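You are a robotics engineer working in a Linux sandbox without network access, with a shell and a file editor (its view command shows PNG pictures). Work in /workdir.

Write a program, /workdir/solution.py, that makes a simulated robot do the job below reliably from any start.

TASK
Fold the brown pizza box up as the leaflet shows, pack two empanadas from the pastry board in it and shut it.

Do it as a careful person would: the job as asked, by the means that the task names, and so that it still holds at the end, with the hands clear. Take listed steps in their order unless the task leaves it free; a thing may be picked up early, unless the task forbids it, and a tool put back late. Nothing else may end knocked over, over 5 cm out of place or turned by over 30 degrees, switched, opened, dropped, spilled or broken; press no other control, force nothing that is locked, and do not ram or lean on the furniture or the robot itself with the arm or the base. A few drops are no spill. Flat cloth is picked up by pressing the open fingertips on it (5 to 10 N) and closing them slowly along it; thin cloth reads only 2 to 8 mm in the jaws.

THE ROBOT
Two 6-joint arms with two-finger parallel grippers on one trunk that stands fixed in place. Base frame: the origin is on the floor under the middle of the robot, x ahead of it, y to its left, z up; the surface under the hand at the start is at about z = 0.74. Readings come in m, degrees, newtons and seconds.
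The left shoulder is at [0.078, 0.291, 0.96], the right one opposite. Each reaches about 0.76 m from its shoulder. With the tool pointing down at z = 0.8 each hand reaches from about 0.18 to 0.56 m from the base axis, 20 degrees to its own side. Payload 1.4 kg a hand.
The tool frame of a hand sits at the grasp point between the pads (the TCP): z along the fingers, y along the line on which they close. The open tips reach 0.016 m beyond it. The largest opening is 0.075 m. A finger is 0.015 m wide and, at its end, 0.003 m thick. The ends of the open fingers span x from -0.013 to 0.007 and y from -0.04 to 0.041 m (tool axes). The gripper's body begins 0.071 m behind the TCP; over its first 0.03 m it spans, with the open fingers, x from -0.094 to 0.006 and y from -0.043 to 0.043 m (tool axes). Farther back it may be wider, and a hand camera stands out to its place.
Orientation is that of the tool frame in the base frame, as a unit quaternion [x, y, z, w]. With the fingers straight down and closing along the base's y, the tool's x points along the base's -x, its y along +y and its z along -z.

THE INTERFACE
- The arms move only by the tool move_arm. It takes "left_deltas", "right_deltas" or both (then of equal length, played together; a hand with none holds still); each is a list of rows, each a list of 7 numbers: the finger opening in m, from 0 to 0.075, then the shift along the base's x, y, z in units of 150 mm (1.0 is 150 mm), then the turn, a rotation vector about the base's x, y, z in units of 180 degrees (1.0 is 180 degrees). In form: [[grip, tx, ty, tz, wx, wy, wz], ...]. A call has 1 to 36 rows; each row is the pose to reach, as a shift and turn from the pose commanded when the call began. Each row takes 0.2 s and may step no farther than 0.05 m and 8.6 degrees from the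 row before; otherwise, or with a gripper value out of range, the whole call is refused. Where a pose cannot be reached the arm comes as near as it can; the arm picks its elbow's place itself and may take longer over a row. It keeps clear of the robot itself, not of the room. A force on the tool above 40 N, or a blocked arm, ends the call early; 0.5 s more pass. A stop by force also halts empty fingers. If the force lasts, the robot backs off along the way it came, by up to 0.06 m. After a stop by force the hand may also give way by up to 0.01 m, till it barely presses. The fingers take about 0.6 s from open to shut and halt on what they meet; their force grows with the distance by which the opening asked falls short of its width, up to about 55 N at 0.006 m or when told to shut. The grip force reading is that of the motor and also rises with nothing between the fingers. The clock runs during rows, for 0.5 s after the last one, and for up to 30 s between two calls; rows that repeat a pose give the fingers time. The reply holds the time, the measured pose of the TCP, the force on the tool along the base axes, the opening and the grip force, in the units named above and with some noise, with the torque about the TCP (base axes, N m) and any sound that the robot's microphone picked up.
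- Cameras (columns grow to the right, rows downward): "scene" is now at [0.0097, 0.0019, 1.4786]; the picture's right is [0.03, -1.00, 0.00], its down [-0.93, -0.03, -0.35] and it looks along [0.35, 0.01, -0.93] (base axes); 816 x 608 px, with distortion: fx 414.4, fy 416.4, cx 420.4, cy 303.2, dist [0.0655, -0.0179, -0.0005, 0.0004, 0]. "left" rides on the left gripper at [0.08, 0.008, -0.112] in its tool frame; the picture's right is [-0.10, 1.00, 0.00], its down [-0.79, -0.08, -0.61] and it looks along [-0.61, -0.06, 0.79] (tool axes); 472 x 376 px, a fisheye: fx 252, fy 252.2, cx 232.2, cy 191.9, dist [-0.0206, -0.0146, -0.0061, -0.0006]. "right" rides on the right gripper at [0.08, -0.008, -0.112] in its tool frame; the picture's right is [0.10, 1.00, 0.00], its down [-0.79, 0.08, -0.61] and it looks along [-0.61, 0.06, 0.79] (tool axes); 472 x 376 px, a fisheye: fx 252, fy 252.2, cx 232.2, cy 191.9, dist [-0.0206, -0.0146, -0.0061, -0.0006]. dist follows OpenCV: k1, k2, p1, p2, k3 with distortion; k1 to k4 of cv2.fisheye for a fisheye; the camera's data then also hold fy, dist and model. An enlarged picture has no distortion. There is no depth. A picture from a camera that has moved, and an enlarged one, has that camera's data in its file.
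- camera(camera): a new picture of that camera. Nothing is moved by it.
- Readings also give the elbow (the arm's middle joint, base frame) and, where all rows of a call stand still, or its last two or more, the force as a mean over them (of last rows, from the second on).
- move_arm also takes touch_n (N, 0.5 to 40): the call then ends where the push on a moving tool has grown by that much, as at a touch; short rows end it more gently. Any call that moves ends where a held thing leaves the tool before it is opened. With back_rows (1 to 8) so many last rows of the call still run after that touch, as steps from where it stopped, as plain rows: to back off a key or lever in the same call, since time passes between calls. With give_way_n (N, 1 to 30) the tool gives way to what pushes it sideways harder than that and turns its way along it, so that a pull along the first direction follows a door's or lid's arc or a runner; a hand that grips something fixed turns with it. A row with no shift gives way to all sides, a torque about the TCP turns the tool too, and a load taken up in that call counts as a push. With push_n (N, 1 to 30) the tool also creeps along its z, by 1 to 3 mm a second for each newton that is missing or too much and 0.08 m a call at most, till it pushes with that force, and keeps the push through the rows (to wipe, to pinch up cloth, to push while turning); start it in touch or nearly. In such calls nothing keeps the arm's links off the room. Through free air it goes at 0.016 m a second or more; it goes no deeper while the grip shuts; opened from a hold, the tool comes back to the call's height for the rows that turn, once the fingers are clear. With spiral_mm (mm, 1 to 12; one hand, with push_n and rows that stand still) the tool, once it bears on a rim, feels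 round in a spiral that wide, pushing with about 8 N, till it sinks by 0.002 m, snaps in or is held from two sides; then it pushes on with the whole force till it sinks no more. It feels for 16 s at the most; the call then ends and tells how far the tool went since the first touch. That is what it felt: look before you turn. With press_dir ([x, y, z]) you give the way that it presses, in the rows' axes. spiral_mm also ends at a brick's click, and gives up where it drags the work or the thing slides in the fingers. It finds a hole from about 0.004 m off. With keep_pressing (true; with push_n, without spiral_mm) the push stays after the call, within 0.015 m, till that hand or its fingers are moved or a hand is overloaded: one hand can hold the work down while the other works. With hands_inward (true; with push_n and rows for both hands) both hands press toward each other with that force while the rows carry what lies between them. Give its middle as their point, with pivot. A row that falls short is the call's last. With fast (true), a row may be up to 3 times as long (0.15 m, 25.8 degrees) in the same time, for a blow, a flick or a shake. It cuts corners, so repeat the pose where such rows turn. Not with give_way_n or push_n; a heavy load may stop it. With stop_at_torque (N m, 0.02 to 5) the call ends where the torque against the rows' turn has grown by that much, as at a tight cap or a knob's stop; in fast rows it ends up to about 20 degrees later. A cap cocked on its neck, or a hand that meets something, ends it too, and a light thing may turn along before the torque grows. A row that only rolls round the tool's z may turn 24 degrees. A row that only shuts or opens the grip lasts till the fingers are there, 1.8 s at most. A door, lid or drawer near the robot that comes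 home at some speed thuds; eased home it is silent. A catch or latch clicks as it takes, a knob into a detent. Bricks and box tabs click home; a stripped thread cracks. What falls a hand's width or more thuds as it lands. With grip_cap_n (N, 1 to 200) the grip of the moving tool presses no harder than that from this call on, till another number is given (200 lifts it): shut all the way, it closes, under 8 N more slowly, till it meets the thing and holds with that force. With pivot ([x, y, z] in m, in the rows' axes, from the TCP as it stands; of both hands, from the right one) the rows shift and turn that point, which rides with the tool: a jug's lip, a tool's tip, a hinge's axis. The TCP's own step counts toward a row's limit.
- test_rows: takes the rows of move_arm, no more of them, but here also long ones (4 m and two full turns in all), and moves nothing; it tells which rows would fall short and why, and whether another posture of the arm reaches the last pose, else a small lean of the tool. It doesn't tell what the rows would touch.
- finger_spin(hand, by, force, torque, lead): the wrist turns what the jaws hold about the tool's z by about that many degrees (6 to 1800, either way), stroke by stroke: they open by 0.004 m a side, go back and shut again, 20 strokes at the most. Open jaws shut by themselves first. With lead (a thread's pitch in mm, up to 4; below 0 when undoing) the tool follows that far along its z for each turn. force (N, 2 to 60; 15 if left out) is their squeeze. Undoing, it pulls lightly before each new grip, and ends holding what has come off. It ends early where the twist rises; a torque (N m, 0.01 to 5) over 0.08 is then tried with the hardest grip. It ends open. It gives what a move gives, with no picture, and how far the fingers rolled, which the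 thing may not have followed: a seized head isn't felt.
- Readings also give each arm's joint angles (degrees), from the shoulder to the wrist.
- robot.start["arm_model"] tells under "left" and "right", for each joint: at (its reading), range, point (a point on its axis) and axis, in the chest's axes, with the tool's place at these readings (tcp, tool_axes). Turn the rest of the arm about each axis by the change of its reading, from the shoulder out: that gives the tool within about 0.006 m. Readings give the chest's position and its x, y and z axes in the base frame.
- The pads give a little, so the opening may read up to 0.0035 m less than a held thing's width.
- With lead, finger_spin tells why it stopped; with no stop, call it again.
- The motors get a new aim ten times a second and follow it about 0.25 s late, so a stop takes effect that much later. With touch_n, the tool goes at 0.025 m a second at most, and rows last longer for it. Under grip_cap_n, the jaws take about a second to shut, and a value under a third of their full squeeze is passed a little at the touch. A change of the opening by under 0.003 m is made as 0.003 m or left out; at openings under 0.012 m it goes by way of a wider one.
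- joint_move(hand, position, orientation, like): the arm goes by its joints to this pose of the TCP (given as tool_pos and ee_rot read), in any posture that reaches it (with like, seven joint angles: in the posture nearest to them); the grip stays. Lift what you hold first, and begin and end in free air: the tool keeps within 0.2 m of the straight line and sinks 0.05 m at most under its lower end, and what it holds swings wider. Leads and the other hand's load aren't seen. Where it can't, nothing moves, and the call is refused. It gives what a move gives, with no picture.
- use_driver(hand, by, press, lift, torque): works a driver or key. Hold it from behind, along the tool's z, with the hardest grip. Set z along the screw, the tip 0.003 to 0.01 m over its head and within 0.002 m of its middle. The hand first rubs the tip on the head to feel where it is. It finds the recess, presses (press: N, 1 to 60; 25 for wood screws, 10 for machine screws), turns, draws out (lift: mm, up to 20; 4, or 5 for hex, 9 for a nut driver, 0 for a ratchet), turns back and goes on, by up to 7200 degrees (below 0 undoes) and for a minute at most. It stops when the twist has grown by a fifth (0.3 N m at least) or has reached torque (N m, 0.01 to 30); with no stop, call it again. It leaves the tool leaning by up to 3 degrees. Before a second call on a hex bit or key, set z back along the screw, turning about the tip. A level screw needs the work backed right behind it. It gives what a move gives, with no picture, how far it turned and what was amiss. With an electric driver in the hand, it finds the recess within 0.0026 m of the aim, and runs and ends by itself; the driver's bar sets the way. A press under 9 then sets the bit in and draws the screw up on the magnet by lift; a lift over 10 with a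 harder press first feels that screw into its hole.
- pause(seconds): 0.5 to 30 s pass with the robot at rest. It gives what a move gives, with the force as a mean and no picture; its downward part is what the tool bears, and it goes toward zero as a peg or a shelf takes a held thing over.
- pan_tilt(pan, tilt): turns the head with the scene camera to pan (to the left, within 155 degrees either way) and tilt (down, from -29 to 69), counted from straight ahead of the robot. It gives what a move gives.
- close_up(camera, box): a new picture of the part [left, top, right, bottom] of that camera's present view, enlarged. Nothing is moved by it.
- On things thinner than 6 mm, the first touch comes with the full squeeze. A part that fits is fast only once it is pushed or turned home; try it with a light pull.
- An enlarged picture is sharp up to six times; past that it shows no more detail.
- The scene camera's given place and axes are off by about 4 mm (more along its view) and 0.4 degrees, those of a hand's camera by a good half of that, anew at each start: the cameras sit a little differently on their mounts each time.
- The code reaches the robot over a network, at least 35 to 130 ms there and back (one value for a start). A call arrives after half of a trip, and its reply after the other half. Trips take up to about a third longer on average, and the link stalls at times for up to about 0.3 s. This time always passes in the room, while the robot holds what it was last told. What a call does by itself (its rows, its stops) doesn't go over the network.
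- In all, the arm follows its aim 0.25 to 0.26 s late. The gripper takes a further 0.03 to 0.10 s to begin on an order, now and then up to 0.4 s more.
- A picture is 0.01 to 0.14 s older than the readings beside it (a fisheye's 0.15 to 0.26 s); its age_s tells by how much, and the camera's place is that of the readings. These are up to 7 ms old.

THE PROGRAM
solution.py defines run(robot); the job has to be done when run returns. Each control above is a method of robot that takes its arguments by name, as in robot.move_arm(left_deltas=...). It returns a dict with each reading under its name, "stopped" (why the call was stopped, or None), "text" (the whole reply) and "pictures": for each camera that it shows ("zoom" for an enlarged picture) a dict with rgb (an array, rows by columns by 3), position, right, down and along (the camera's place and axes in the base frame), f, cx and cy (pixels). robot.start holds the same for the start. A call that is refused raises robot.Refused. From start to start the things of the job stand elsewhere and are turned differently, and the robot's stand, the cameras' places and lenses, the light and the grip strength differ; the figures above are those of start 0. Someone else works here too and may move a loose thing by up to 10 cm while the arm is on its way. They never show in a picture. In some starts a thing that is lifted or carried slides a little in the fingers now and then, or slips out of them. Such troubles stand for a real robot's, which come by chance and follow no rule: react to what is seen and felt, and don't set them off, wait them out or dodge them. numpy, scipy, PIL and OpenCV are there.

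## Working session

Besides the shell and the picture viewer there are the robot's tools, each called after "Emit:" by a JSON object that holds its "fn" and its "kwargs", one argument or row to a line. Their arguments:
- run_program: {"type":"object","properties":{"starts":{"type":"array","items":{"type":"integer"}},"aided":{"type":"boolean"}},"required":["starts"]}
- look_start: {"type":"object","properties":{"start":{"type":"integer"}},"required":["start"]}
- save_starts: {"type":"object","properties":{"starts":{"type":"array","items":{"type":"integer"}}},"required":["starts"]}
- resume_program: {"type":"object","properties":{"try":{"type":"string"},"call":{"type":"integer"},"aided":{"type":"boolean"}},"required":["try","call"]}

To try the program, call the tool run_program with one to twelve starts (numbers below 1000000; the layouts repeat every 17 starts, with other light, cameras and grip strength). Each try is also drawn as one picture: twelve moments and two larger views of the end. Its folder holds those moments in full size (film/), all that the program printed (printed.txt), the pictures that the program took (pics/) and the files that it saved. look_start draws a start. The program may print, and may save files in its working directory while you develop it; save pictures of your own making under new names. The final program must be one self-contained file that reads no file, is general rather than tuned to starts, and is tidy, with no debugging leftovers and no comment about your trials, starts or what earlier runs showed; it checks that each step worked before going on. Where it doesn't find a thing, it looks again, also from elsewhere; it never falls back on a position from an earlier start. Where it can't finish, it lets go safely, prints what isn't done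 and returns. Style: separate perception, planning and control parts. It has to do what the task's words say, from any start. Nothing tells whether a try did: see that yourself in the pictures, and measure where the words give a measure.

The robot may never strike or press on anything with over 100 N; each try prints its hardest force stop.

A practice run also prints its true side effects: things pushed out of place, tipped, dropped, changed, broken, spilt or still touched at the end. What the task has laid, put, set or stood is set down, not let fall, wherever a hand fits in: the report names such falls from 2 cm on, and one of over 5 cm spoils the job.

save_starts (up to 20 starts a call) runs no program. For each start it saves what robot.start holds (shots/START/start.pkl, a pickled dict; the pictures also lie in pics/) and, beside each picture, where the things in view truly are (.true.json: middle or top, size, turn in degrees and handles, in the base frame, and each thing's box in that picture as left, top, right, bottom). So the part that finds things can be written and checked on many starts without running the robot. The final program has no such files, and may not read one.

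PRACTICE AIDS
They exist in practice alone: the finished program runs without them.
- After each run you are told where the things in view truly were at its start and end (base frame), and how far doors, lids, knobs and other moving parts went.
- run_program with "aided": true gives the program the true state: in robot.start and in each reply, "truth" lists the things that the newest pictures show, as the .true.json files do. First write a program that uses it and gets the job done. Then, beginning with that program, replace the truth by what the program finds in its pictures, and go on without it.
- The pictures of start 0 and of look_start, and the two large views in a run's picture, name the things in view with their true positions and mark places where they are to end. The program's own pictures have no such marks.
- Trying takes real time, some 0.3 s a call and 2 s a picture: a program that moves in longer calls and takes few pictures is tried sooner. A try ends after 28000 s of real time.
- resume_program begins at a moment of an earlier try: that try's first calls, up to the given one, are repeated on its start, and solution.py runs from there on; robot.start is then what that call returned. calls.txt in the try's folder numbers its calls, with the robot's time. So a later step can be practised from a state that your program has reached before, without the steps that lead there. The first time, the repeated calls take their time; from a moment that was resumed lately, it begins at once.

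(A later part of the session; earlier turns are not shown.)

```bash
cd /workdir && cat src/f_planning.py src/g_job.py
```

```text
# ---------------------------------------------------------------------------------------
# Planning: how to hold the hands, how to get them there, and where the box has to lie
# ---------------------------------------------------------------------------------------

def stances(cameras, leans_u, leans_v):
    """All (camera, lean, cost); the first value of each list is the best one."""
    return [(camera, (u, v), abs(camera - cameras[0]) / 60 + np.hypot(u - leans_u[0], v - leans_v[0]) / 20)
            for camera in cameras for u in leans_u for v in leans_v if np.hypot(u, v) <= 46]


def level_stances(cameras, leans):
    """Stances that keep both fingertips at one height: they lean toward the camera's side, or away."""
    return [(camera, lean * np.array(cos_sin(camera)), 0.3 * i + abs(lean - leans[0]) / 15)
            for i, camera in enumerate(cameras) for lean in leans]


def holders(hand, box, spots, force):
    sign = 1 if hand == "left" else -1
    cameras = (135, 90, 180, 240) if hand == "left" else (230, 120, 180, 270, 320)
    return [Hold(hand, box, camera, lean, cost + 0.3 * i, spot=spot, force=force) for i, spot in enumerate(spots)
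            for camera, lean, cost in stances(cameras, (0, -20, 15), (10 * sign, 25 * sign))]


class Planner:
    """`spare` is 1 when planning ahead, for a box that may yet end up a little off, and else 0."""

    IDEAL = np.array([385, 90, 8])
    PLACES = np.array(list(itertools.product(range(250, 500, 15), range(-30, 241, 30), range(-25, 36, 10))))
    PARK = {"left": (260, 450, 980), "right": (260, -450, 980)}

    def __init__(self, arms):
        self.arms, self.surroundings = arms, None

    def shapes(self, stroke, spare):
        """The arm at each of the stroke's keys, as it will be and as it is commanded; None if one won't do."""
        arm, keys = self.arms[stroke.hand], stroke.keys()
        aims, postures = [stroke.hover(), *keys] if type(stroke).hover is not Stroke.hover else keys, []
        for aim in aims:
            q = arm.chain.joints(aim.tcp, aim.axes)
            postures.append(q)
            if not (arm.allows(q, 4 + 2 * spare) and arm.allows(arm.pushing(q, aim.wrench), 2 + 2 * spare)):
                return None
        shapes = []
        for aim, q in zip(aims, postures):
            shape, asked = both = arm.shapes(q, aim.opening, aim.wrench)
            if (min(shape.shelf_gap + 8, asked.shelf_gap) < 8 * spare
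                    or not self.surroundings.clear_of(shape.hand, 8 + 6 * spare, stroke.at_food)
                    or not self.surroundings.on_table(shape.hand, 5 * spare)
                    or (aim.box or stroke.box).distance(shape.above_tips, stroke.touches) < 0.8):
                return None
            shapes.append(both)
        return shapes[-len(keys):]

    def choose(self, teams, spare=0):
        """The cheapest strokes, one for each role of a team, that reach and keep clear of everything."""
        shapes = lru_cache(None)(lambda stroke: self.shapes(stroke, spare))
        teams = [team for team in teams if all(any(map(shapes, role)) for role in team)]
        choices = sorted((strokes for team in teams for strokes in itertools.product(*team)),
                         key=lambda strokes: sum(stroke.cost for stroke in strokes))
        best, widest = None, 10 + 4 * spare
        for strokes in itertools.islice((strokes for strokes in choices if all(map(shapes, strokes))), 400):
            if len(strokes) == 1:
                return strokes
            first, second = map(shapes, strokes)
            gap = np.inf
            for a, b in reversed(list(itertools.zip_longest(first, second, fillvalue=second[-1]))):
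                gap = min(gap, *(p.gap(q) for p, q in zip(a, b)))
                if gap < widest:
                    break
            if gap >= 18:
                return strokes
            if gap > widest:
                best, widest = strokes, gap
        return best

    def reaches(self, teams, spare):
        return any(all(any(self.shapes(stroke, spare) for stroke in role) for role in team) for team in teams)

    def route(self, hand, aim, box):
        """Goals that take a hand, which is already clear of the box, to an aim."""
        arm, still = self.arms[hand], self.arms[other(hand)]
        still = still.shapes(*still.goal)
        start, end = arm.goal[0], arm.chain.joints(aim.tcp, aim.axes)
        if not arm.allows(end, 1.5):
            raise Setback(f"the {hand} hand cannot reach")

        def moved(q, up=0, swing=0):
            linkage = arm.chain.linkage(q + swing * np.radians(25 if hand == "left" else -25) * np.eye(6)[0])
            return np.clip(arm.chain.joints(linkage.tcp + up * Z, linkage.axes), *(arm.chain.limits + [0.1, -0.1]).T
                           + arm.offsets)

        def room(q):
            shape, asked = arm.shapes(q, max(aim.opening, arm.opening))
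            return np.array([min(shape.gap(still[0]), asked.gap(still[1])) - 20, box.distance(shape.hand) - 15,
                             min(shape.shelf_gap + 8, asked.shelf_gap),
                             shape.hand[:, 2].min() - box.origin[2] - 55,
                             0 if self.surroundings is None or self.surroundings.clear_of(shape.hand, 8) else -20])

        middle, needed, best = (start + end) / 2, np.minimum(np.minimum(room(start), room(end)), 0), (-np.inf, None)
        for vias in ([], [moved(middle, 70)], [moved(end, 60)], [moved(start, 80), moved(end, 80)], [moved(end, 0, 1)],
                     [moved(start, 0, 1), moved(end, 0, 1)], [moved(start, 80, 1), moved(end, 80, 1)],
                     [moved(start, 150), moved(end, 150)], [moved(start, 150, 1), moved(end, 150)]):
            path = []
            for a, b in zip([start, *vias], [*vias, end]):
                length = norm(arm.chain.linkage(b).tcp - arm.chain.linkage(a).tcp)
                rows = 1 + int(max(length / 36, np.abs(b - a).max() / 0.11))
                path += [a + t * (b - a) for t in (easing(rows) if b is end else np.arange(1, rows + 1) / rows)]
            best = max(best, (min((room(q) - needed).min() for q in path), path), key=lambda pair: pair[0])
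            if best[0] > -3:
                break
        note("route", hand, round(best[0]), len(best[1])) if best[0] <= -3 else None
        if best[0] < -10:
            raise Setback(f"no free way for the {hand} hand")
        return [(q, aim.opening, NO_WRENCH) for q in best[1]]

    def lies_free(self, box, margin, overhang=0):
        """Whether the box's floor is on the known table, and all of the box clear of other things."""
        corners = box.corners()
        rim = np.vstack([np.linspace(c, np.roll(c, 1, 0), 8).reshape(-1, 3) for c in corners.values()])
        return (self.surroundings.on_table(corners["floor"], margin - overhang)
                and self.surroundings.clear_of(rim, margin))

    def way(self, box, goal, packed):
        """A stroke that moves the box to the goal."""
        (x, y, yaw), (goal_x, goal_y, goal_yaw) = box.place, goal.place
        for via in ([], [box.placed(goal_x, goal_y, yaw)], [box.placed(x, y, goal_yaw)], [box.placed(x, goal_y, yaw)]):
            way = [box, *via, goal]
            if not all(self.lies_free(box.placed(*a.place + t * (b.place - a.place)), 0, overhang=25)
                       for a, b in zip(way, way[1:]) for t in (0.25, 0.5, 0.75, 1)):
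                continue
            if packed:
                strokes = [Tow("right", box, *stance, way=way[1:]) for stance in level_stances((180,), (10, 0, 22, 32))]
            else:
                strokes = [Drag(hand, box, camera, lean, cost + i / 2, spot=spot, way=way[1:])
                           for hand, cameras in (("left", (135, 90, 180, 225)), ("right", (225, 180, 270)))
                           for i, spot in enumerate([(0, 0), (0, 25 if hand == "left" else -25)])
                           if self.arms[hand].offsets.any()
                           for camera, lean, cost in level_stances(cameras, (0, 12, 24, 34, -12))]
            chosen = self.choose([(strokes,)])
            if chosen:
                return chosen[0]
        return None

    def relocation(self, box, needs, packed):
        """A stroke that brings the box to where the longest run of the coming needs can be met.

        A need is a function that gives the teams for a box, and the creases' angles at that time.
        """
        weights = np.array([1, 0.7, 2.5])
        costs = (np.linalg.norm((self.PLACES - self.IDEAL) * weights, axis=1)
                 + 0.4 * np.linalg.norm((self.PLACES - box.place) * weights, axis=1))
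        for spare in (1, 0):
            best, most, patience = None, 0, 120
            for place in self.PLACES[np.argsort(costs)]:
                goal = box.placed(*place)

                def met(index):
                    teams, angles = needs[index]
                    state, check = goal.folded(angles), self.reaches if index else self.choose
                    return self.lies_free(state, 8 + 6 * spare) and check(teams(state), spare)

                if not self.lies_free(goal, 8):
                    continue
                stroke = all(map(met, range(most, -1, -1))) and self.way(box, goal, packed)
                if stroke:
                    best, most = stroke, next((i for i in range(most + 1, len(needs)) if not met(i)), len(needs))
                patience -= bool(best)
                if most == len(needs) or not patience:
                    break
            if best:
                note("relocation", best, best.way[-1].place, "spare", spare, "serves", most, "of", len(needs))
                return best
        return None


# ---------------------------------------------------------------------------------------
# The job
# ---------------------------------------------------------------------------------------

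class Step:
    """A part of the job: when it is done, which strokes may do it, and what they should leave.

    `teams` gives alternatives; each is a list of strokes for the working hand, and maybe one for the other.
    """

    tries, needed = 4, True
    result = {}         # the creases as the step should leave them
    watch = {}          # the creases to measure after each attempt, with their least and most angle
    stages = ({},)      # the states in which it calls for different strokes
    headroom = 80       # how high a hand has to rise to be clear of the box

    def __init__(self):
        self.upset = False      # the last attempt was broken off
        self.chosen = ()        # its strokes
        self.failed = []        # the stances of attempts that were broken off

    def weigh(self, strokes):
        for stroke in strokes:
            stroke.cost += self.failed.count(stroke.stance)
        return strokes

    def perform(self, job, stroke, holder=None):
        if holder:
            job.bring(holder)
            holder.run(job.bot)
        job.bring(stroke, self.watch if isinstance(stroke, Pinch) else None)
        stroke.run(job.bot)
        if isinstance(stroke, Pinch):
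            job.box = job.glance(stroke.hand, self.watch)
        else:
            job.park(stroke.hand)
            job.look(self.watch, self.result)


def pinches(kind, box, panel, asides=(0,)):
    along_u = PANELS[panel].outward[0] == 0
    cameras = {"left": (180,) if along_u else (90, 270), "right": (180,) if along_u else (270, 90)}
    usual = "right" if panel == "inner wall" else "left"
    return [([kind(hand, box, camera, lean, cost + i / 4 + (hand != usual) / 2, panel=panel, aside=aside)
              for hand in HANDS for i, aside in enumerate(asides)
              for camera, lean, cost in level_stances(cameras[hand], (0, 10, -8, 20))],)]


class LiftInnerWall(Step):
    what, tries = "lift the inner wall's edge off the table", 5
    result, watch = {"inner wall": 10}, {"inner wall": (0, 40)}

    def done(self, job):
        return job.box.angles["inner wall"] >= 6

    def teams(self, box):
        return pinches(FirstLift, box, "inner wall", (0, -15))


class RaiseSide(Step):
    tries = 8

    def __init__(self, side):
        super().__init__()
        self.what, self.sign, self.panel = f"raise the {side} side", SIDES[side], side + " side"
        ears = [f"{side} {end} ear" for end in ("front", "back")]
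        self.result = {self.panel: 86, **dict.fromkeys(ears, -20)}
        self.watch = {self.panel: (0, 95), **dict.fromkeys(ears, (-50, 0))}
        self.stages = ({self.panel: 0}, {self.panel: 12})

    def done(self, job):
        return job.box.angles[self.panel] >= 79

    def teams(self, box):
        if box.angles[self.panel] < (20 if self.upset else 5):
            return pinches(FirstLift, box, self.panel, (0, 20, -20))
        teams = []
        for hand, way, cameras in (("left", 1, (90, 270, 135, 225, 180)), ("right", -1, (270, 90, 225, 135, 180))):
            sweeps = [Sweep(hand, box, camera, lean, cost + i / 2 + (way < 0) / 2, panel=self.panel, aside=way * aside)
                      for i, aside in enumerate((10, 40))
                      for camera, lean, cost in stances(cameras if self.sign > 0 else cameras[:2],
                                                        (0, 12 * self.sign), (0, 15 * way, 30 * way))]
            spots = [(u, -way * v) for v in (15, 40) for u in (0, -20 * self.sign)]
            teams.append((sweeps, holders(other(hand), box, spots, 24)))
        return teams


class FoldEar(Step):
    def __init__(self, side, end):
        super().__init__()
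        self.what, self.side, self.end = f"fold the {side} {end} ear in", side, end
        self.ear = f"{side} {end} ear"
        self.result, self.watch = {self.ear: 87}, {self.ear: (-50, 100), side + " side": (55, 95)}

    def done(self, job):
        return job.box.angles[self.ear] >= 72

    def teams(self, box):
        way, teams = 1 if self.end == "back" else -1, []
        bearings = ((180 + 90 * way, 0), (180 + 70 * way, 0), (180 + 55 * way, 0), (180, 55), (180 - 20 * way, 50))
        for hand, outward in (("left", 1), ("right", -1)):
            folds = [EarFold(hand, box, camera, lean, cost + i / 4 + (outward != way), side=self.side, end=self.end,
                             swivel=swivel) for i, (bearing, swivel) in enumerate(bearings)
                     for camera, lean, cost in stances((bearing,), (0, -9, 6), np.array([0, 12, 22, -8]) * outward)]
            spots = [(0, -95 * way)] if outward == way else [(-u * SIDES[self.side], 100 * way) for u in (45, 62)]
            teams.append((folds, holders(other(hand), box, spots, 20)))
        return teams


class StraightenSide(Step):
    tries, needed = 2, False

    def __init__(self, side):
        super().__init__()
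        self.what, self.sign, self.panel = f"straighten the {side} side", SIDES[side], side + " side"
        self.result, self.watch, self.stages = {self.panel: 86}, {self.panel: (55, 95)}, ({self.panel: 72},)

    def done(self, job):
        return job.box.angles[self.panel] >= 82
< truncated lines 297-348 >
...box, camera, lean, cost + (side == "far"), side=side) for side, sign in SIDES.items()
                 for camera, lean, cost in stances((90, 270), (8 * sign, 0), (0, 10))]
        holds = [Hold("right", box, *stance, spot=(0, -15), force=15)
                 for stance in stances((180,), (0, -15), (-35, -25, -42))]
        return [(lifts, holds)]


class Pack(Step):
    what, tries = "pack two empanadas", 7
    SPOTS = ((32, 3), (-32, 3))

    def done(self, job):
        return len(job.packed()) >= 2

    def teams(self, box, spot=SPOTS[0], grasps=((24, 0),)):
        return [([Place("right", box, camera, grasp, i / 2 + abs(grasp[0] - 24) / 15 + abs(grasp[1]) / 5, spot=spot)
                  for i, camera in enumerate((270, 90)) for grasp in grasps],)]

    def perform(self, job, _):
        fetch = self.plan(job)
        job.travel("right", fetch.hover())
        fetch.aim_at(job.eyes.empanada_under("right", fetch.empanada))
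        try:
            fetch.run(job.bot)
            fetch.place.box = job.glance("right", loaded=True)
            fetch.place.run(job.bot)
        except Setback:
            if fetch.holds(job.bot):
                fetch.put_back(job.bot)
            raise
        job.park("right")
        job.look(whole=True)

    def plan(self, job):
        """An empanada that lies in the box but in the way of a second one is put right first."""
        box = job.box
        settled = [e for e in job.packed()
                   if abs(box.local([*e.middle, 0])[0]) > 18 and abs(wrap(2 * (e.yaw - box.yaw - 90))) < 40]
        spot = self.SPOTS[any(box.local([*e.middle, 0])[0] > 0 for e in settled)]
        grasps = list(itertools.product((24, 14, 32, 4), (0, -8, 8, -15, 15, -22, 22)))
        places = [place for place in self.teams(box, spot, grasps)[0][0] if job.planner.shapes(place, 0)]
        fetches = [Fetch("right", box, camera, place.grasp, place.cost + 20 * (not box.holds(e.middle))
                         + norm(e.middle - box.origin[:2]) / 200, empanada=e, place=place)
                   for e in job.empanadas if not any(e is s for s in settled)
                   for camera in (e.yaw + 180, e.yaw) for place in places]
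        chosen = job.planner.choose([(self.weigh(fetches),)])
        if not chosen:
            raise Setback("no empanada is seen within reach")
        self.chosen = chosen
        return chosen[0]


class ShutLid(Step):
    what, tries, headroom = "shut the lid", 6, 210
    result, stages = {"back wall": 90, "lid": 92}, ({}, {"back wall": 90, "lid": 72, "near wing": 87, "far wing": 87})
    watch = {"back wall": (15, 93), "lid": (0, 93), "near wing": (10, 90), "far wing": (10, 90)}
    SQUEEZE = 7.5

    def done(self, job):
        return job.box.angles["back wall"] > 85 and job.box.angles["lid"] > 86

    def teams(self, box):
        if box.angles["back wall"] + box.angles["lid"] > 148:
            return [([LidPress("left", box, *stance) for stance in stances((180, 150), (0, -12), (10, 22))],
                     [Nudge("right", box, *stance) for stance in stances((180,), (-7, -20), (-44, -35))])]
        return [([Hook("left", box, *stance) for stance in stances((238,), (4, -4), (10, 18, 4, 26))],
                 [Guide("right", box, *stance) for stance in stances((270,), (-12, -5), (-10, -20, -30))])]

    def perform(self, job, left, right):
        if isinstance(left, Hook):
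            self.tuck_wings(job, left, right)
            guess = self.stages[1]
        else:
            self.press_home(job, left, right)
            guess = {**self.stages[1], **self.result}
        job.park("left")
        job.look(self.watch, guess)

    def tuck_wings(self, job, hook, guide):
        bot, squeeze = job.bot, self.SQUEEZE

        def both(left, right):
            bot.move({"left": left, "right": right})
            note_move(bot, hook)
            note_move(bot, guide)

        job.bring(guide)
        guide.go(bot, guide.in_front(50, -98, 38), guide.in_front(50, -82, 36))
        job.bring(hook)
        hook.go(bot, hook.at_edge(hook.first, 68, back=22))
        hook.go(bot, *(hook.at_edge(angle, 68, force=(0, -0.8, 0), rows=2)
                       for angle in (hook.first, *(a for a in (45, 58, 70, 80, 90) if a > hook.first))))
        hook.go(bot, *(hook.at_edge(angle, 68, force=(0, -back, -down), rows=3)
                       for angle, back, down in ((100, 1.4, 0.5), (110, 1.2, 1.4), (120, 0.6, 2.4))
                       if angle > min(hook.first, 119)))
        guide.go(bot, guide.in_front(50, -100, 45), guide.in_front(-30, -135, 90, 35))
        guide.go(bot, guide.at((-118, -70, 125)), guide.on_wing(31, 0, 40, up=10))
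        both([hook.at_edge(120, 50, force=(0, -0.6, -2.4), rows=4)], [guide.on_wing(31, 42, 25, rows=4)])
        rows = ((50, 60, 1.5), (46, 72, 3.5), (42, 84, 5.5), (40, 96, squeeze))
        both([hook.at_edge(120, 46, u, (-force, -0.3, -2.4), 3) for u, _, force in rows],
             [guide.on_wing(31, wing, 22, force, 3) for _, wing, force in rows])
        for angles, force in (((38, 45), squeeze), ((52, 60), 5), ((69,), 2)):
            both([hook.at_edge(90 + angle, 46, 40, (-force, -0.8, -2), 3) for angle in angles],
                 [guide.on_wing(angle, 96, 22 if angle < 55 else 17, force, 3) for angle in angles])
        both([hook.at_edge(159, 46, 40, (-1, -1, -2), 2), hook.at_edge(159, 62, 40, (0, -1, -2), 4)],
             [guide.on_wing(69, 90, 17, 1, 2), guide.on_wing(69, 30, 19, rows=4, up=20)])
        guide.go(bot, guide.at((-105, -110, 110)))
        job.park("right", only=True)
        hook.go(bot, hook.at_edge(159, 62, 40, rows=3, up=2), hook.at_edge(155, 62, 40, rows=3, up=10),
                hook.at_edge(150, 62, 40, rows=4, up=60))

    @staticmethod
    def press_home(job, press, nudge):
        bot = job.bot
        job.bring(press)
        press.go(bot, press.on(60, rows=0), press.on(30), press.on(19, 3), press.on(15, 6), press.on(15, 10))
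        press.go(bot, press.on(15, 3.5, -1))
        job.bring(nudge)
        nudge.go(bot, nudge.on(-85, 56))
        bot.settle("right", 1)
        for v, force in ((-70, 1.5), (-66, 3), (-64, 4)):
            nudge.go(bot, nudge.on(v, 56, force, 4))
            press.go(bot, press.on(15, 3.5, -0.6 * force))
        press.go(bot, press.on(10, 7, -2), press.on(8, 10, -2))
        nudge.go(bot, nudge.on(-100, 60), nudge.on(-150, 90))
        press.go(bot, press.on(3, 10, -1, 4), press.on(0, 14, -1, 4), press.on(0, 20, -1, 4))
        press.go(bot, press.on(0), press.on(10), press.at((0, 30, 120)))


def make_steps():
    return [LiftInnerWall(), RaiseSide("far"), RaiseSide("near"),
            *(FoldEar(side, end) for side in ("near", "far") for end in ("back", "front")),
            StraightenSide("far"), StraightenSide("near"), CloseFront(),
            BendFlap("far wing", 46), BendFlap("near wing", 40), BendFlap("flap", 84),
            CreaseBackWall(), Pack(), ShutLid()]


class Job:
    TABLE = 740.0
    GAZES = ((15, 62), (40, 55), (-20, 55), (10, 45))       # pan and tilt

    def __init__(self, robot):
        self.bot = Bot(robot)
        self.eyes, self.planner = Eyes(self.bot), Planner(self.bot.arms)
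        self.box, self.empanadas = Box((400, 100, self.TABLE), 0), []
        self.sightings = {hand: ([], []) for hand in HANDS}
        self.steps = make_steps()

    def prepare(self):
        self.persist("find the box", self.survey)
        nearer = min(HANDS, key=lambda hand: norm(self.bot.arms[hand].chain.base - self.box.origin))
        self.persist("calibrate an arm", lambda: self.calibrate(nearer))
        first_place = self.box.origin
        self.persist("move the box within reach", self.relocate)
        for hand in (other(nearer), nearer) if norm(self.box.origin - first_place) > 60 else (other(nearer),):
            self.persist("calibrate an arm", lambda: self.calibrate(hand))

    def work(self):
        while self.steps:
            self.achieve(self.steps[0])
            self.steps.pop(0)

    def persist(self, what, action, tries=4):
        for _ in range(tries):
            try:
                return action()
            except Setback as setback:
                note("SETBACK", what, setback)
                self.recover(Step())
        raise GiveUp(f"could not {what}")

    def achieve(self, step):
        for _ in range(step.tries):
            if step.done(self):
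                break
            note_step(self, step)
            try:
                step.perform(self, *self.strokes_for(step))
                step.upset = False
            except Setback as setback:
                note("SETBACK", step.what, setback)
                step.upset = True
                step.failed += [stroke.stance for stroke in step.chosen]
                self.recover(step)
        if step.needed and not step.done(self):
            raise GiveUp(f"could not {step.what}")
        self.box = self.box.folded({name: angle for name, angle in step.result.items() if name not in step.watch})

    def strokes_for(self, step):
        for _ in range(3):
            step.chosen = self.planner.choose([list(map(step.weigh, team)) for team in step.teams(self.box)]) or ()
            if step.chosen:
                note("strokes", step.chosen)
                self.park(other(step.chosen[-1].hand), only=True)
                return step.chosen
            self.park()
            self.look(whole=True)
            self.relocate()
        raise Setback("the hands cannot reach")

    # Seeing

    def survey(self):
        self.park()
        for pan, tilt in self.GAZES:
            self.bot.call("pan_tilt", pan=pan, tilt=tilt)
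            box = self.eyes.find_blank(self.TABLE)
            if box:
                self.box = box
                return self.look(whole=True)
        raise Setback("the blank is not seen")

    def look(self, watch=None, guess=None, whole=False):
        self.box = self.eyes.box_from_above(self.box, watch or {}, guess or {})
        note_look(self, "look", self.box, watch)
        if whole:
            self.empanadas, self.planner.surroundings = self.eyes.table(self.box)

    def glance(self, hand, watch=None, loaded=False):
        box = self.eyes.box_from_hand(hand, self.box, watch or {}, loaded)
        note_look(self, "glance " + hand, box, watch)
        return box

    def packed(self):
        return [e for e in self.empanadas if np.all(np.abs(self.box.local([*e.middle, 0])[:2]) < (56, 30))]

    def calibrate(self, hand):
        """Finds where the hand really is from its camera's views of the flat blank, and from a touch."""
        arm, (sightings, touches) = self.bot.arms[hand], self.sightings[hand]
        way, fresh = 1 if hand == "left" else -1, []
        for bearing, v in ((90, 60), (170, 20), (240, 110), (130, -20)):
            cameras = [180 + way * (bearing + more - 180) for more in (0, 20, -20)]
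            views = [Peer(hand, self.box, camera, lean, cost + i / 2, place=(u, way * v, 72))
                     for i, u in enumerate((0, -50, 50))
                     for camera, lean, cost in stances(cameras, (0, -15, -30, 15), (0, 15 * way, 30 * way))]
            chosen = self.planner.choose([(views,)], spare=1)
            if chosen:
                self.travel(hand, chosen[0].hover())
                self.bot.settle(hand, 1)
                fresh += self.eyes.sight_hand(hand, self.box)
        self.park(hand)
        before = self.box
        self.look()
        if norm(self.box.place - before.place) > 3:
            raise Setback("the blank has moved")
        sightings += fresh
        if len(sightings) < 3 or not arm.calibrate(sightings, touches):
            raise Setback("too few views of the blank agree")
        chosen = self.planner.choose([(holders(hand, self.box, [(0, 20 * way), (-50, 60 * way)], 6),)])
        if chosen:
            self.bring(chosen[0])
            chosen[0].run(self.bot)
            touches.append((arm.joints - arm.offsets, self.TABLE + CARD - 0.5))
            arm.calibrate(sightings, touches)
            self.park(hand)

    # Moving

    def travel(self, hand, aim):
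        self.bot.play({hand: self.planner.route(hand, aim, self.box)}, NO_CAP)

    def bring(self, stroke, watch=None):
        """Takes the hand to the stroke's start, and sets the stroke by what the hand's camera sees there."""
        self.travel(stroke.hand, stroke.hover())
        stroke.box = self.glance(stroke.hand, watch)

    def lift(self, hand, height):
        """Lets go, takes the load off the hand and raises it straight up, as far as it can go of that way."""
        arm = self.bot.arms[hand]
        aim, up = arm.aim, arm.headroom(self.TABLE + height - arm.shape.hand[:, 2].min())
        opening = min(arm.opening + 10, WIDEST) if aim.opening == SHUT else aim.opening
        if up > 12 or aim.wrench.any() or aim.opening == SHUT:
            self.bot.move({hand: [Aim(aim.tcp, aim.axes, opening, rows=3),
                                  Aim(aim.tcp + up * Z, aim.axes, opening)]}, speed=120)

    def park(self, first="left", only=False, height=Step.headroom):
        for hand in (first,) if only else (first, other(first)):
            place = np.array(self.planner.PARK[hand], float)
            if norm(self.bot.arms[hand].aim.tcp - place) > 40:
                self.lift(hand, height)
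                self.travel(hand, Aim(place, DOWN))

    def relocate(self):
        needs, angles = [], {}
        for step in self.steps:
            needs += [(step.teams, {**angles, **stage}) for stage in (step.stages if needs else ({}, *step.stages[1:]))]
            angles = {**angles, **step.result}
        stroke = self.planner.relocation(self.box, needs, packed=bool(self.packed()))
        if not stroke:
            raise Setback("no place for the box")
        if norm((stroke.way[-1].place - self.box.place) * (1, 1, 2.5)) > 8:
            self.bring(stroke)
            stroke.run(self.bot)
            self.box = stroke.way[-1]
            self.park(stroke.hand)
            self.look(whole=True)

    def recover(self, step):
        """Gets the hands clear after a setback, and looks what has become of things."""
        for first, height in zip(HANDS * 2, [step.headroom] * 2 + [Step.headroom] * 2):
            try:
                self.park(first, height=height)
                return self.look(step.watch, step.result, whole=True) if self.eyes.table_edges else None
            except Setback as setback:
                note("SETBACK in recovery", setback)
        raise GiveUp("could not get the hands clear and see the box again")

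    def let_go(self):
        for hand in HANDS:
            with suppress(Setback):
                self.lift(hand, Step.headroom)


def run(robot):
    job = Job(robot)
    try:
        job.prepare()
        job.work()
    except GiveUp as reason:
        job.let_go()
        print(f"Gave up: {reason}. Not done: {'; '.join(step.what for step in job.steps)}.")
```

```bash
cd /workdir && sed -n 112,180p src/g_job.py; cat src/d_eyes.py; cat dev/hooks.py
```

```text
class StraightenSide(Step):
    tries, needed = 2, False

    def __init__(self, side):
        super().__init__()
        self.what, self.sign, self.panel = f"straighten the {side} side", SIDES[side], side + " side"
        self.result, self.watch, self.stages = {self.panel: 86}, {self.panel: (55, 95)}, ({self.panel: 72},)

    def done(self, job):
        return job.box.angles[self.panel] >= 82

    def teams(self, box):
        return [([Straighten(hand, box, *stance, panel=self.panel, aside=35 * way)
                  for stance in stances(cameras, (14 * self.sign, 5 * self.sign), (0, 15 * way, 30 * way))],
                 holders(other(hand), box, [(0, -95 * way)], 20))
                for hand, way, cameras in (("right", -1, (270, 125, 235, 180)), ("left", 1, (90, 235, 125, 180)))]


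class CloseFront(Step):
    what, tries, headroom = "fold the front wall over and click its tabs in", 5, 110
    result = {"front wall": 89.5, "wall top": 87, "inner wall": 92.5, "near side": 89.5, "far side": 89.5,
              **{f"{side} {end} ear": 88 for side in SIDES for end in ("front", "back")}}
    watch = {"front wall": (0, 95), "wall top": (0, 100), "inner wall": (0, 115)}

    def done(self, job):
        return job.bot.clicks > 0 and sum(job.box.angles[name] for name in self.watch) > 245

    def teams(self, box):
        if self.upset and sum(box.angles[name] for name in self.watch) < 15:
            return pinches(FirstLift, box, "inner wall", (-15, -20, 0))
        rolls = [FrontWall("right", box, *stance) for stance in level_stances((180,), (12, 0, 25))]
        return [(rolls, holders("left", box, [(0, 50), (0, 35), (0, 95)], 24))]


class BendFlap(Step):
    """The wings are left springy: rubbing on the sides, they are what keeps the lid shut."""

    tries = 9

    def __init__(self, panel, enough):
        super().__init__()
        self.what, self.panel, self.enough = f"bend the lid's {panel} up", panel, enough
        self.result, self.watch = {panel: enough + 6}, {panel: (0, 100)}
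        self.stages = ({panel: 0}, {panel: 25})

    def done(self, job):
        return job.box.angles[self.panel] >= self.enough

    def teams(self, box):
        kind = FirstLift if box.angles[self.panel] < 13 else Curl
        return pinches(kind, box, self.panel, (0, -15) if self.panel == "flap" else (10, 20))


class CreaseBackWall(Step):
    what, headroom = "crease the back wall", 190
    result, watch = {"back wall": 31}, {"back wall": (0, 70), "lid": (0, 50), "near wing": (20, 95)}

    def done(self, job):
        return job.box.angles["back wall"] >= 20

    def teams(self, box):
        lifts = [RaiseLid("left", box, camera, lean, cost + (side == "far"), side=side) for side, sign in SIDES.items()
                 for camera, lean, cost in stances((90, 270), (8 * sign, 0), (0, 10))]
        holds = [Hold("right", box, *stance, spot=(0, -15), force=15)
                 for stance in stances((180,), (0, -15), (-35, -25, -42))]
        return [(lifts, holds)]


class Pack(Step):


class Eyes:
    """Takes pictures with the robot masked out, through cameras that have been put right."""

    SHELF = np.array([(x, y, 900.0) for x in (-100, 160) for y in np.linspace(-430, 430, 9)])
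    LOAD = np.array([(x, y, z - 0.4 * x) for x in (-55, 60) for y in (-28, 28) for z in (-14, 20)])

    def __init__(self, bot):
        self.bot = bot
        self.head_motion, self.last_whole, self.table_edges = (np.eye(3), np.zeros(3)), None, None

    def scene(self, middle=None, radius=None):
        """The whole view, or the part that shows `radius` to either side of `middle`."""
        if middle is None:
            view = self.last_whole = View(self.bot.call("camera", camera="scene")["pictures"]["scene"])
        else:
            whole = self.last_whole.moved(*self.head_motion)
            size = np.array(whole.hidden.shape[::-1])
            half = radius * whole.focal[0] / ((middle - whole.origin) @ whole.axes[2]) * size / size[0]
            centre = np.clip(whole.project(middle), half, size - half)
            part = np.r_[centre - half, centre + half].astype(int).tolist()
            view = View(self.bot.call("close_up", camera="scene", box=part)["pictures"]["zoom"])
        view = view.moved(*self.head_motion)
        view.hide([self.SHELF] + [solid for arm in self.bot.arms.values() for solid in arm.shape.solids()], 3)
        return view

    def around(self, box):
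        rim = np.vstack(list(box.corners().values()))
        return self.scene((rim.min(0) + rim.max(0)) / 2, max(np.ptp(rim[:, 1]) / 2, np.ptp(rim[:, 0]) / 1.5) + 50)

    def hand(self, hand, loaded=False):
        picture, arm = self.bot.call("camera", camera=hand)["pictures"][hand], self.bot.arms[hand]
        view, pose = View(picture).moved(*arm.camera_motion()), arm.pose
        load = [self.LOAD @ pose.axes.T + pose.tcp] if loaded else []
        view.hide(arm.shape.solids()[:3] + self.bot.arms[other(hand)].shape.solids() + load, 7)
        return view

    def find_blank(self, table):
        """Finds the flat blank anywhere in view and the table's edges, and puts the scene camera right."""
        self.head_motion, self.table_edges = (np.eye(3), np.zeros(3)), None
        whole = self.scene()
        box = search_box(whole, Box((400, 100, table), 0), range(-180, 180, 5))
        box = fit_box([BoxMatch(whole, box)], box)
        view = self.around(box)
        note_view(self, "blank", view, box)
        match = BoxMatch(view, box)
        box = fit_box([match], box)
        *motion, agreeing = sight_blank(view, box, find_table_edges(whole, box)[0])
        note("blank", box.place, match.agreement(box), agreeing, np.degrees(to_rotvec(motion[0])) * 10)
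        if min(match.agreement(box)) < 0.7 or agreeing < 120:
            return None
        self.head_motion, self.table_edges = motion, find_table_edges(whole.moved(*motion), box)
        note("edges", self.table_edges)
        return box

    def box_from_above(self, box, watch, guess):
        for _ in range(3):
            view = self.around(box)
            match = BoxMatch(view, box)
            note_view(self, "scene", view, box, watch, guess)
            starts = [box, box.folded(guess)] if guess else [box]
            fitted = max((fit_box([match], start, watch) for start in starts), key=match.score)
            if match.agreement(fitted)[0] > 0.85 and norm(fitted.origin - box.origin) < 25:
                return fitted
            note("lost", match.agreement(fitted), fitted.place - box.place)
            box = search_box(self.scene(), fitted, np.arange(-45, 46, 5) + box.yaw)
        raise Setback("the box is not seen")

    def box_from_hand(self, hand, box, watch, loaded):
        view = self.hand(hand, loaded)
        match = BoxMatch(view, box)
        note_view(self, hand, view, box, watch, {})
        fitted = fit_box([match], box, watch)
        if match.agreement(fitted)[0] < 0.85 or norm((fitted.place - box.place) * (1, 1, 2.5)) > 22:
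            note("lost", match.agreement(fitted), fitted.place - box.place)
            raise Setback("the box is not where it was")
        return fitted

    def sight_hand(self, hand, box):
        """One sighting for `Arm.calibrate`, or none if too little of the blank's outline is found."""
        arm, view = self.bot.arms[hand], self.hand(hand)
        note_view(self, "sight " + hand, view, box)
        aimed = aim_at_blank(view, box, self.table_edges[0])
        *motion, agreeing = sight_blank(aimed, box, self.table_edges[0])
        seen, (rotation, shift) = aimed.moved(*motion), arm.camera_motion()
        turned = seen.axes.T @ view.axes
        note("sighting", hand, agreeing, np.degrees(to_rotvec(turned)), seen.origin - view.origin)
        tcp = seen.origin + turned @ (rotation @ arm.read_tcp + shift - view.origin)
        return [(arm.joints - arm.offsets, tcp, turned @ rotation @ arm.read_axes)] if agreeing > 60 else []

    def table(self, box):
        """The empanadas, and the map of all that stands around the box."""
        view, table = self.scene(), box.origin[2]
        note_view(self, "whole", view, box, {}, {})
        empanadas = find_empanadas(view, table + BOARD_HEIGHT, *WORKSPACE)
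        surroundings = Surroundings(view, box, empanadas, *self.table_edges)
        for empanada in empanadas:
            if not surroundings.board[surroundings.cells(empanada.middle[None])][0]:
                foot = table + CARD * box.holds(empanada.middle)
                empanada.middle += (empanada.middle - view.origin[:2]) * (empanada.foot - foot) / (view.origin[2] - foot)
                empanada.foot = foot
        note_food(empanadas)
        return empanadas, surroundings

    def empanada_under(self, hand, empanada):
        view = self.hand(hand)
        note_view(self, "pick", view, None, empanada, {})
        found = find_empanadas(view, empanada.foot, empanada.middle - 130, empanada.middle + 130)
        note_food(found)
        found = [e for e in found if norm(e.middle - empanada.middle) < 30 and abs(wrap(2 * (e.yaw - empanada.yaw))) < 50]
        if not found:
            raise Setback("the empanada is not where it was")
        return found[0]


# ================================ DEV HOOKS ================================
import pickle as _pickle, time as _time, os as _os, traceback as _tb
np.set_printoptions(precision=1, suppress=True, linewidth=200)
DEV = dict(truth=False, stop=None, resume=None, views=True)
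DEV.update(DEV_OPTIONS)
_S = dict(n=0, clock=0.0, truth={}, tbox=None, cpu=_time.process_time(), things=[], offset=None)
_NAMES = {"left side": "near side", "right side": "far side", "left front ear": "near front ear", "right front ear": "far front ear",
          "left back ear": "near back ear", "right back ear": "far back ear", "left lid wing": "near wing", "right lid wing": "far wing",
          "lid flap": "flap"}
_SHORT = {"near side": "NS", "far side": "FS", "near front ear": "NFE", "far front ear": "FFE", "near back ear": "NBE", "far back ear": "FBE",
          "near wing": "NW", "far wing": "FW", "flap": "FL", "front wall": "W", "wall top": "WT", "inner wall": "IW", "back wall": "BW", "lid": "L"}


def note(*a):
    with open("log.txt", "a") as f:
        print(_S["n"], f"{_S['clock']:.0f}s", " ".join(map(str, a)).replace("array", "").replace("np.float64", ""), file=f)


def _take_truth(reply):
    _S["clock"] = reply.get("clock", _S["clock"])
    fresh = {}
    for t in reply.get("truth", []) or []:
        name = t["name"].replace("brown pizza box", "").strip()
        if t["name"] == "brown pizza box":
            _S["tbox"] = np.array([1000 * t["centre"][0], 1000 * t["centre"][1], t["yaw"], t.get("tilt", 0)])
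        elif "now" in t and t["name"].startswith("brown pizza box"):
            fresh[_NAMES.get(name, name)] = t["now"]
    if reply.get("truth"):
        _S["truth"].update(fresh)
        _S["fresh"] = fresh
        _S["things"] = [t for t in reply["truth"] if not t["name"].startswith("brown pizza box")]


_call = Bot.call


def _dev_call(self, name, **arguments):
    cpu = _time.process_time() - _S["cpu"]
    if cpu > 4:
        note(f"cpu {cpu:.1f}")
    reply = _call(self, name, **arguments)
    _S["n"] += 1
    _take_truth(reply)
    for line in reply["text"].splitlines():
        if line.startswith("heard") or "short" in line:
            note("TEXT", line[:200])
    _S["cpu"] = _time.process_time()
    return reply


Bot.call = _dev_call


def _angles(angles):
    return " ".join(f"{_SHORT[k]}={v:.0f}" for k, v in sorted(angles.items()) if k in _SHORT and abs(v) > 0.45)


def _place():
    return "" if _S["tbox"] is None else f"|{_S['tbox'][0]:.0f},{_S['tbox'][1]:.0f},{_S['tbox'][2]:.0f}" + (f" tilt{_S['tbox'][3]}" if _S["tbox"][3] else "")


def note_move(bot, stroke):
    arm = bot.arms[stroke.hand]
    aim, pose = arm.aim, arm.pose
    note("  ", type(stroke).__name__, stroke.hand[0], "tip", stroke.box.local(pose.tcp + pose.axes @ TIP), "goal",
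         np.round(stroke.box.local(aim.tcp + aim.axes @ TIP)).astype(int), "F", np.round(aim.wrench[:3] @ stroke.box.axes).astype(int),
         f"o{arm.opening:.0f}", _angles({k: v for k, v in _S.get("fresh", {}).items() if abs(v - _S.get("shown", {}).get(k, 0)) > 0.6}), _place())
    _S["shown"] = {**_S.get("shown", {}), **{k: v for k, v in _S.get("fresh", {}).items() if abs(v - _S.get("shown", {}).get(k, 0)) > 0.6}}


class _Pickler(_pickle.Pickler):
    def persistent_id(self, obj):
        if isinstance(obj, type) and globals().get(obj.__name__) is obj:
            return obj.__name__
        if obj is not None and obj is _S.get("robot"):
            return "ROBOT"


class _Unpickler(_pickle.Unpickler):
    def persistent_load(self, name):
        return _S.get("robot") if name == "ROBOT" else globals()[name]


def _dump(obj, path):
    with open(path, "wb") as f:
        _Pickler(f, 4).dump(obj)


def _load(path):
    with open(path, "rb") as f:
        return _Unpickler(f).load()


class _Stop(BaseException):
    pass


def note_step(job, step):
    note("STEP", step.what, "box", job.box.place, _angles(job.box.angles), "TRUE", _angles(_S["truth"]), _place())
    if DEV["views"]:
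        _dump((job, {k: v for k, v in _S.items() if k != "robot"}), f"ck_{_S['n']}.pkl")
    if DEV["stop"] and DEV["stop"] in step.what:
        raise _Stop()


def note_look(job, tag, box, watch):
    fresh = _S.get("fresh", {})
    errors = " ".join(f"{_SHORT[k]}:{box.angles[k]:.0f}/{fresh[k]:.0f}" + "!" * int(abs(box.angles[k] - fresh[k]) > 5) if k in fresh else f"{_SHORT[k]}:{box.angles[k]:.0f}/?"
                      for k in (watch or {}))
    note(tag.upper(), box.place, errors, "" if _S["tbox"] is None else f"err{box.place - _S['tbox'][:3]}")
    if DEV["truth"] and (tag == "look" or watch):
        box.angles.update({k: v for k, v in _S["truth"].items() if k in (watch or {})})
        box._frames = None


def note_view(eyes, tag, view, box, watch=None, guess=None):
    if DEV["views"]:
        v = copy.copy(view)
        v.rgb, v.hidden = cv2.imencode('.png', view.rgb, [cv2.IMWRITE_PNG_COMPRESSION, 1])[1], (np.packbits(view.hidden), view.hidden.shape)
        _os.makedirs("views", exist_ok=True)
        _dump(dict(tag=tag, view=v, box=box, watch=watch, guess=guess, truth=dict(_S["truth"]), fresh=dict(_S.get("fresh", {})), tbox=_S["tbox"],
                   things=_S["things"], n=_S["n"]), f"views/{_S['n']:03d}.pkl")


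def note_food(found):
    true = [(np.round(1000 * np.array(t["centre"])), round(t["yaw"] % 180)) for t in _S["things"] if t["name"] == "empanada"]
    note("empanadas", [(e.middle, e.foot, round(e.yaw)) for e in found], "TRUE", true)


Stroke.__repr__ = lambda self: f"{type(self).__name__}({self.hand}, {self.camera:.0f}, {self.lean})"
_relocate = Job.relocate


def _dev_relocate(self):
    if DEV["stop"] == "relocate":
        _dump((self, {k: v for k, v in _S.items() if k != "robot"}), f"ck_{_S['n']}.pkl")
        raise _Stop()
    return _relocate(self)


Job.relocate = _dev_relocate
_run = run


def run(robot):
    _S["robot"] = robot
    _take_truth(robot.start)
    try:
        if DEV["resume"]:
            job, state = _load(DEV["resume"])
            _S.update(state)
            fresh = Job.__new__(Job)
            if DEV.get("steps", True):
                names = [s.what for s in job.steps]
                job.steps = [s for s in make_steps() if s.what in names]
            for arm in job.bot.arms.values():
                arm.read(robot.start)
            exec(DEV.get("do", ""), globals(), dict(job=job))
            try:
                job.work()
            except GiveUp as reason:
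                note("GAVE UP", reason)
                print("gave up", reason)
        else:
            _run(robot)
        note("END", "TRUE", _angles(_S["truth"]), _place())
    except _Stop:
        note("STOPPED")
    except Exception:
        note("CRASH", _tb.format_exc())
        print("CRASH", _tb.format_exc()[-400:])
```

```bash
cd /workdir && cat dev/env.py dev/sub.py dev/lg.py dev/build.py; grep -o "short by[^|]*|[^|]*" runs/073_start16/log.txt | head; cat runs/073_start16/calls.txt | tail -5 | cut -c1-400
```

```text
import sys,os,pickle,json,time,numpy as np
sys.path.insert(0,'/workdir/dev'); import build
os.makedirs('/tmp/env',exist_ok=True); os.chdir('/tmp/env')
exec(compile(build.dev(dict(views=False)),'solution.py','exec'))
def start_of(st): return pickle.load(open(f'/workdir/shots/{st}/start.pkl','rb'))
class Free:
    def clear_of(s,*a): return True
    def on_table(s,*a): return True
def all_needs():
    needs,angles=[],{}
    for step in make_steps():
        needs+=[(step.what[:26]+f' {i}',step.teams,{**angles,**stage}) for i,stage in enumerate(step.stages)]
        angles={**angles,**step.result}
    return needs
def why(P,stroke,spare):
    arm,keys=P.arms[stroke.hand],stroke.keys(); out=[]
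    aims=[stroke.hover(),*keys] if type(stroke).hover is not Stroke.hover else keys
    for i,aim in enumerate(aims):
        q=arm.chain.joints(aim.tcp,aim.axes); qp=arm.pushing(q,aim.wrench)
        for tag,qq,m in (('q',q,4+2*spare),('qp',qp,2+2*spare)):
            room=np.degrees(np.minimum(qq-arm.chain.limits[:,0],arm.chain.limits[:,1]-qq))
            if room.min()<m: out.append(f'k{i}:{tag}j{room.argmin()}={room.min():.0f}')
        sh=Shape(arm.chain.linkage(q),aim.opening); sp=Shape(arm.chain.linkage(qp),aim.opening)
        if min(sh.shelf_gap,sp.shelf_gap)<8*spare: out.append(f'k{i}:shelf={min(sh.shelf_gap,sp.shelf_gap):.0f}')
        if not P.surroundings.clear_of(sh.hand,8+6*spare,stroke.at_food): out.append(f'k{i}:things')
        if not P.surroundings.on_table(sh.hand,5*spare): out.append(f'k{i}:offtable')
        b=aim.box or stroke.box
        if b.distance(sh.above_tips,stroke.touches)<0.8:
            out.append(f'k{i}:card '+','.join(f'{n}={b.distance(sh.above_tips,[m for m in PANELS if m!=n]):.1f}' for n in PANELS if n not in stroke.touches and b.distance(sh.above_tips,[m for m in PANELS if m!=n])<0.8))
    return out
def explain(P,teams,spare,n=3):
    for team in teams:
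        ok=[]
        for role in team:
            role=sorted(role,key=lambda s:s.cost); good=[s for s in role if P.shapes(s,spare)]; ok.append(good)
            print('    role',type(role[0]).__name__,role[0].hand,len(good),'of',len(role))
            if not good:
                for s in role[:n]: print('       ',s,why(P,s,spare))
        if len(ok)==2 and all(ok):
            res=[]
            for a in ok[0][:8]:
                for b in ok[1][:8]:
                    f,s=P.shapes(a,spare),P.shapes(b,spare)
                    g=[round(min(p.gap(q) for p,q in zip(x,y))) for x,y in itertools.zip_longest(f,s,fillvalue=s[-1])]; res.append((min(g),g,a,b))
            print('       best gap',max(res,key=lambda r:r[0]))
import glob
from PIL import Image, ImageDraw
def load_view(path):
    d=_load(path); v=d['view']; run=os.path.dirname(os.path.dirname(path))
    calls=[int(l.split()[0]) for l in open(run+'/calls.txt') if 'camera' in l or 'close_up' in l]
    fs=sorted((f for f in glob.glob(f"{run}/pics/*.png") if '/000_' not in f),key=lambda f:int(os.path.basename(f).split('_')[0]))
    v.rgb=np.array(Image.open(fs[calls.index(d['n'])]).convert('RGB')) if v.rgb is None else cv2.imdecode(v.rgb,1)
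    bits,shape=v.hidden; v.hidden=np.unpackbits(bits)[:shape[0]*shape[1]].reshape(shape); return d
def views(pattern,tag=''):
    for p in sorted(glob.glob(f'/workdir/runs/{pattern}/views/*.pkl')):
        d=_load(p)
        if d['tag'].startswith(tag): d=load_view(p); d['path']=p; d['name']=p.split('/')[3][4:]+':'+str(d['n']); yield d
def bright(rgb):
    a=rgb.astype(float); g=min(2.5,max(1,235/np.percentile(a,99))); return (255*np.clip(a*g/255,0,1)**0.85).astype('u1')
def overlay(view,box,colour=(0,255,0),img=None,k=1):
    if img is None:
        img=bright(view.rgb); img[view.hidden>0]=img[view.hidden>0]*0.7+(0,0,60); img=cv2.resize(img,None,fx=k,fy=k,interpolation=cv2.INTER_CUBIC)
    for c in box.corners().values():
        rim=np.vstack([np.linspace(a,b,5) for a,b in zip(c,np.roll(c,-1,0))])
        cv2.polylines(img,[np.round(((view.project(rim)+.5)*k-.5)*8).astype(np.int32)],True,colour,1,cv2.LINE_AA,shift=3)
    return img
def sheet(imgs,cols,W,path='/workdir/pics/s.png'):
    H=int(W*imgs[0][1].shape[0]/imgs[0][1].shape[1]); S=Image.new('RGB',(W*cols,H*((len(imgs)+cols-1)//cols)))
    for i,(name,im) in enumerate(imgs):
        im=Image.fromarray(np.ascontiguousarray(im)); k=min(W/im.width,H/im.height); im=im.resize((int(im.width*k),int(im.height*k)),Image.LANCZOS)
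        ImageDraw.Draw(im).text((3,3),str(name),fill='yellow'); S.paste(im,(i%cols*W,i//cols*H))
    S.save(path)
def sub(p,a,b,n=1):
    p={'A':'a_base','B':'b_perception','K':'c_kinematics','C':'d_control','Y':'d_eyes','S':'e_strokes','P':'f_planning','G':'g_job'}.get(p,p)
    p=p if '/' in p else f'/workdir/src/{p}.py'
    s=open(p).read(); assert s.count(a)>=1,(p,a); assert n!=1 or s.count(a)==1,(p,a,s.count(a)); open(p,'w').write(s.replace(a,b))
def between(p,a,b,new):
    p={'A':'a_base','B':'b_perception','K':'c_kinematics','C':'d_control','Y':'d_eyes','S':'e_strokes','P':'f_planning','G':'g_job'}.get(p,p)
    p=p if '/' in p else f'/workdir/src/{p}.py'
    s=open(p).read(); assert s.count(a)==1,(a,s.count(a)); i=s.index(a); j=s.index(b,i+1) if b else len(s); open(p,'w').write(s[:i]+new+s[j:])
import sys,re,glob
# lg.py RUNPATTERN [from to] : overview (no range) or detail
for f in sorted(glob.glob(f'/workdir/runs/{sys.argv[1]}/log.txt')):
    print('==',f.split('/')[3]); lo,hi=(int(sys.argv[2]),int(sys.argv[3])) if len(sys.argv)>3 else (None,None); cur=''
    for l in open(f):
        l=re.sub(r' +',' ',l.rstrip()).replace('[ ','[').replace(' ]',']').replace('. ',' ').replace('.]',']'); w=l.split(' ')
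        if not w[0].isdigit():
            if lo is None and 'Error' in l: print(l[:160])
            continue
        if lo is not None:
            if lo<=int(w[0])<=hi and w[2] not in('cpu',): print(w[0],' '.join(w[2:])[:190].replace(' tip ',' ').replace('goal','>'))
            continue
        if w[2]=='STEP':
            print(cur) if cur else None; cur=w[0]+' '+' '.join(w[3:]).split(' box [')[0].replace('the ','')[:22]+':'
        elif w[2]=='strokes': cur+=' '+'+'.join(m[0]+m[1][0].upper() for m in re.findall(r'(\w+)\((left|right)',l))
        elif w[2] in('LOOK','GLANCE') and ':' in l: cur+=' '+' '.join(re.findall(r'\w+:-?\d+/[-?\d]+!?',l))+';'
        elif w[2]=='SETBACK': cur+=f' SB@{w[0]}('+l[-42:]+')'
        elif w[2]=='relocation': cur+=f' RELOC@{w[0]}'+re.findall(r'\) (\[.*?\])',l)[0]
        elif w[2] in('STOP','CRASH','END','lost','GAVE'): cur+=f' {w[2]}@{w[0]}'+(' '+' '.join(w[3:])[:110] if w[2]=='END' else '')
    if cur: print(cur)
import sys,re,ast
parts='a_base b_perception c_kinematics d_control d_eyes e_strokes f_planning g_job'.split()
src=''.join(open(f'/workdir/src/{p}.py').read() for p in parts)
def dev(options):
    return src+f'\nDEV_OPTIONS = {options!r}\n'+open('/workdir/dev/hooks.py').read()
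def final():
    lines=[l for l in src.split('\n') if not re.search(r'\bnote(_\w+)?\(',l)]
    out='\n'.join(lines)
    out=re.sub(r'except Setback as setback:','except Setback:',out)
    ast.parse(out); assert 'dev_' not in out
    return out
if __name__=='__main__':
    if sys.argv[1:2]==['final']: text=final()
    else:
        o={}
        for a in sys.argv[1:]:
            k,v=a.split('=',1); o[k]={'1':True,'0':False}.get(v,v)
        text=dev(o)
    ast.parse(text); open('/workdir/solution.py','w').write(text); print('built',text.count('\n'),'lines')
523 102.8 s move_arm
524 103.9 s move_arm
525 105.3 s move_arm
526 106.3 s move_arm
527 107.8 s move_arm
```

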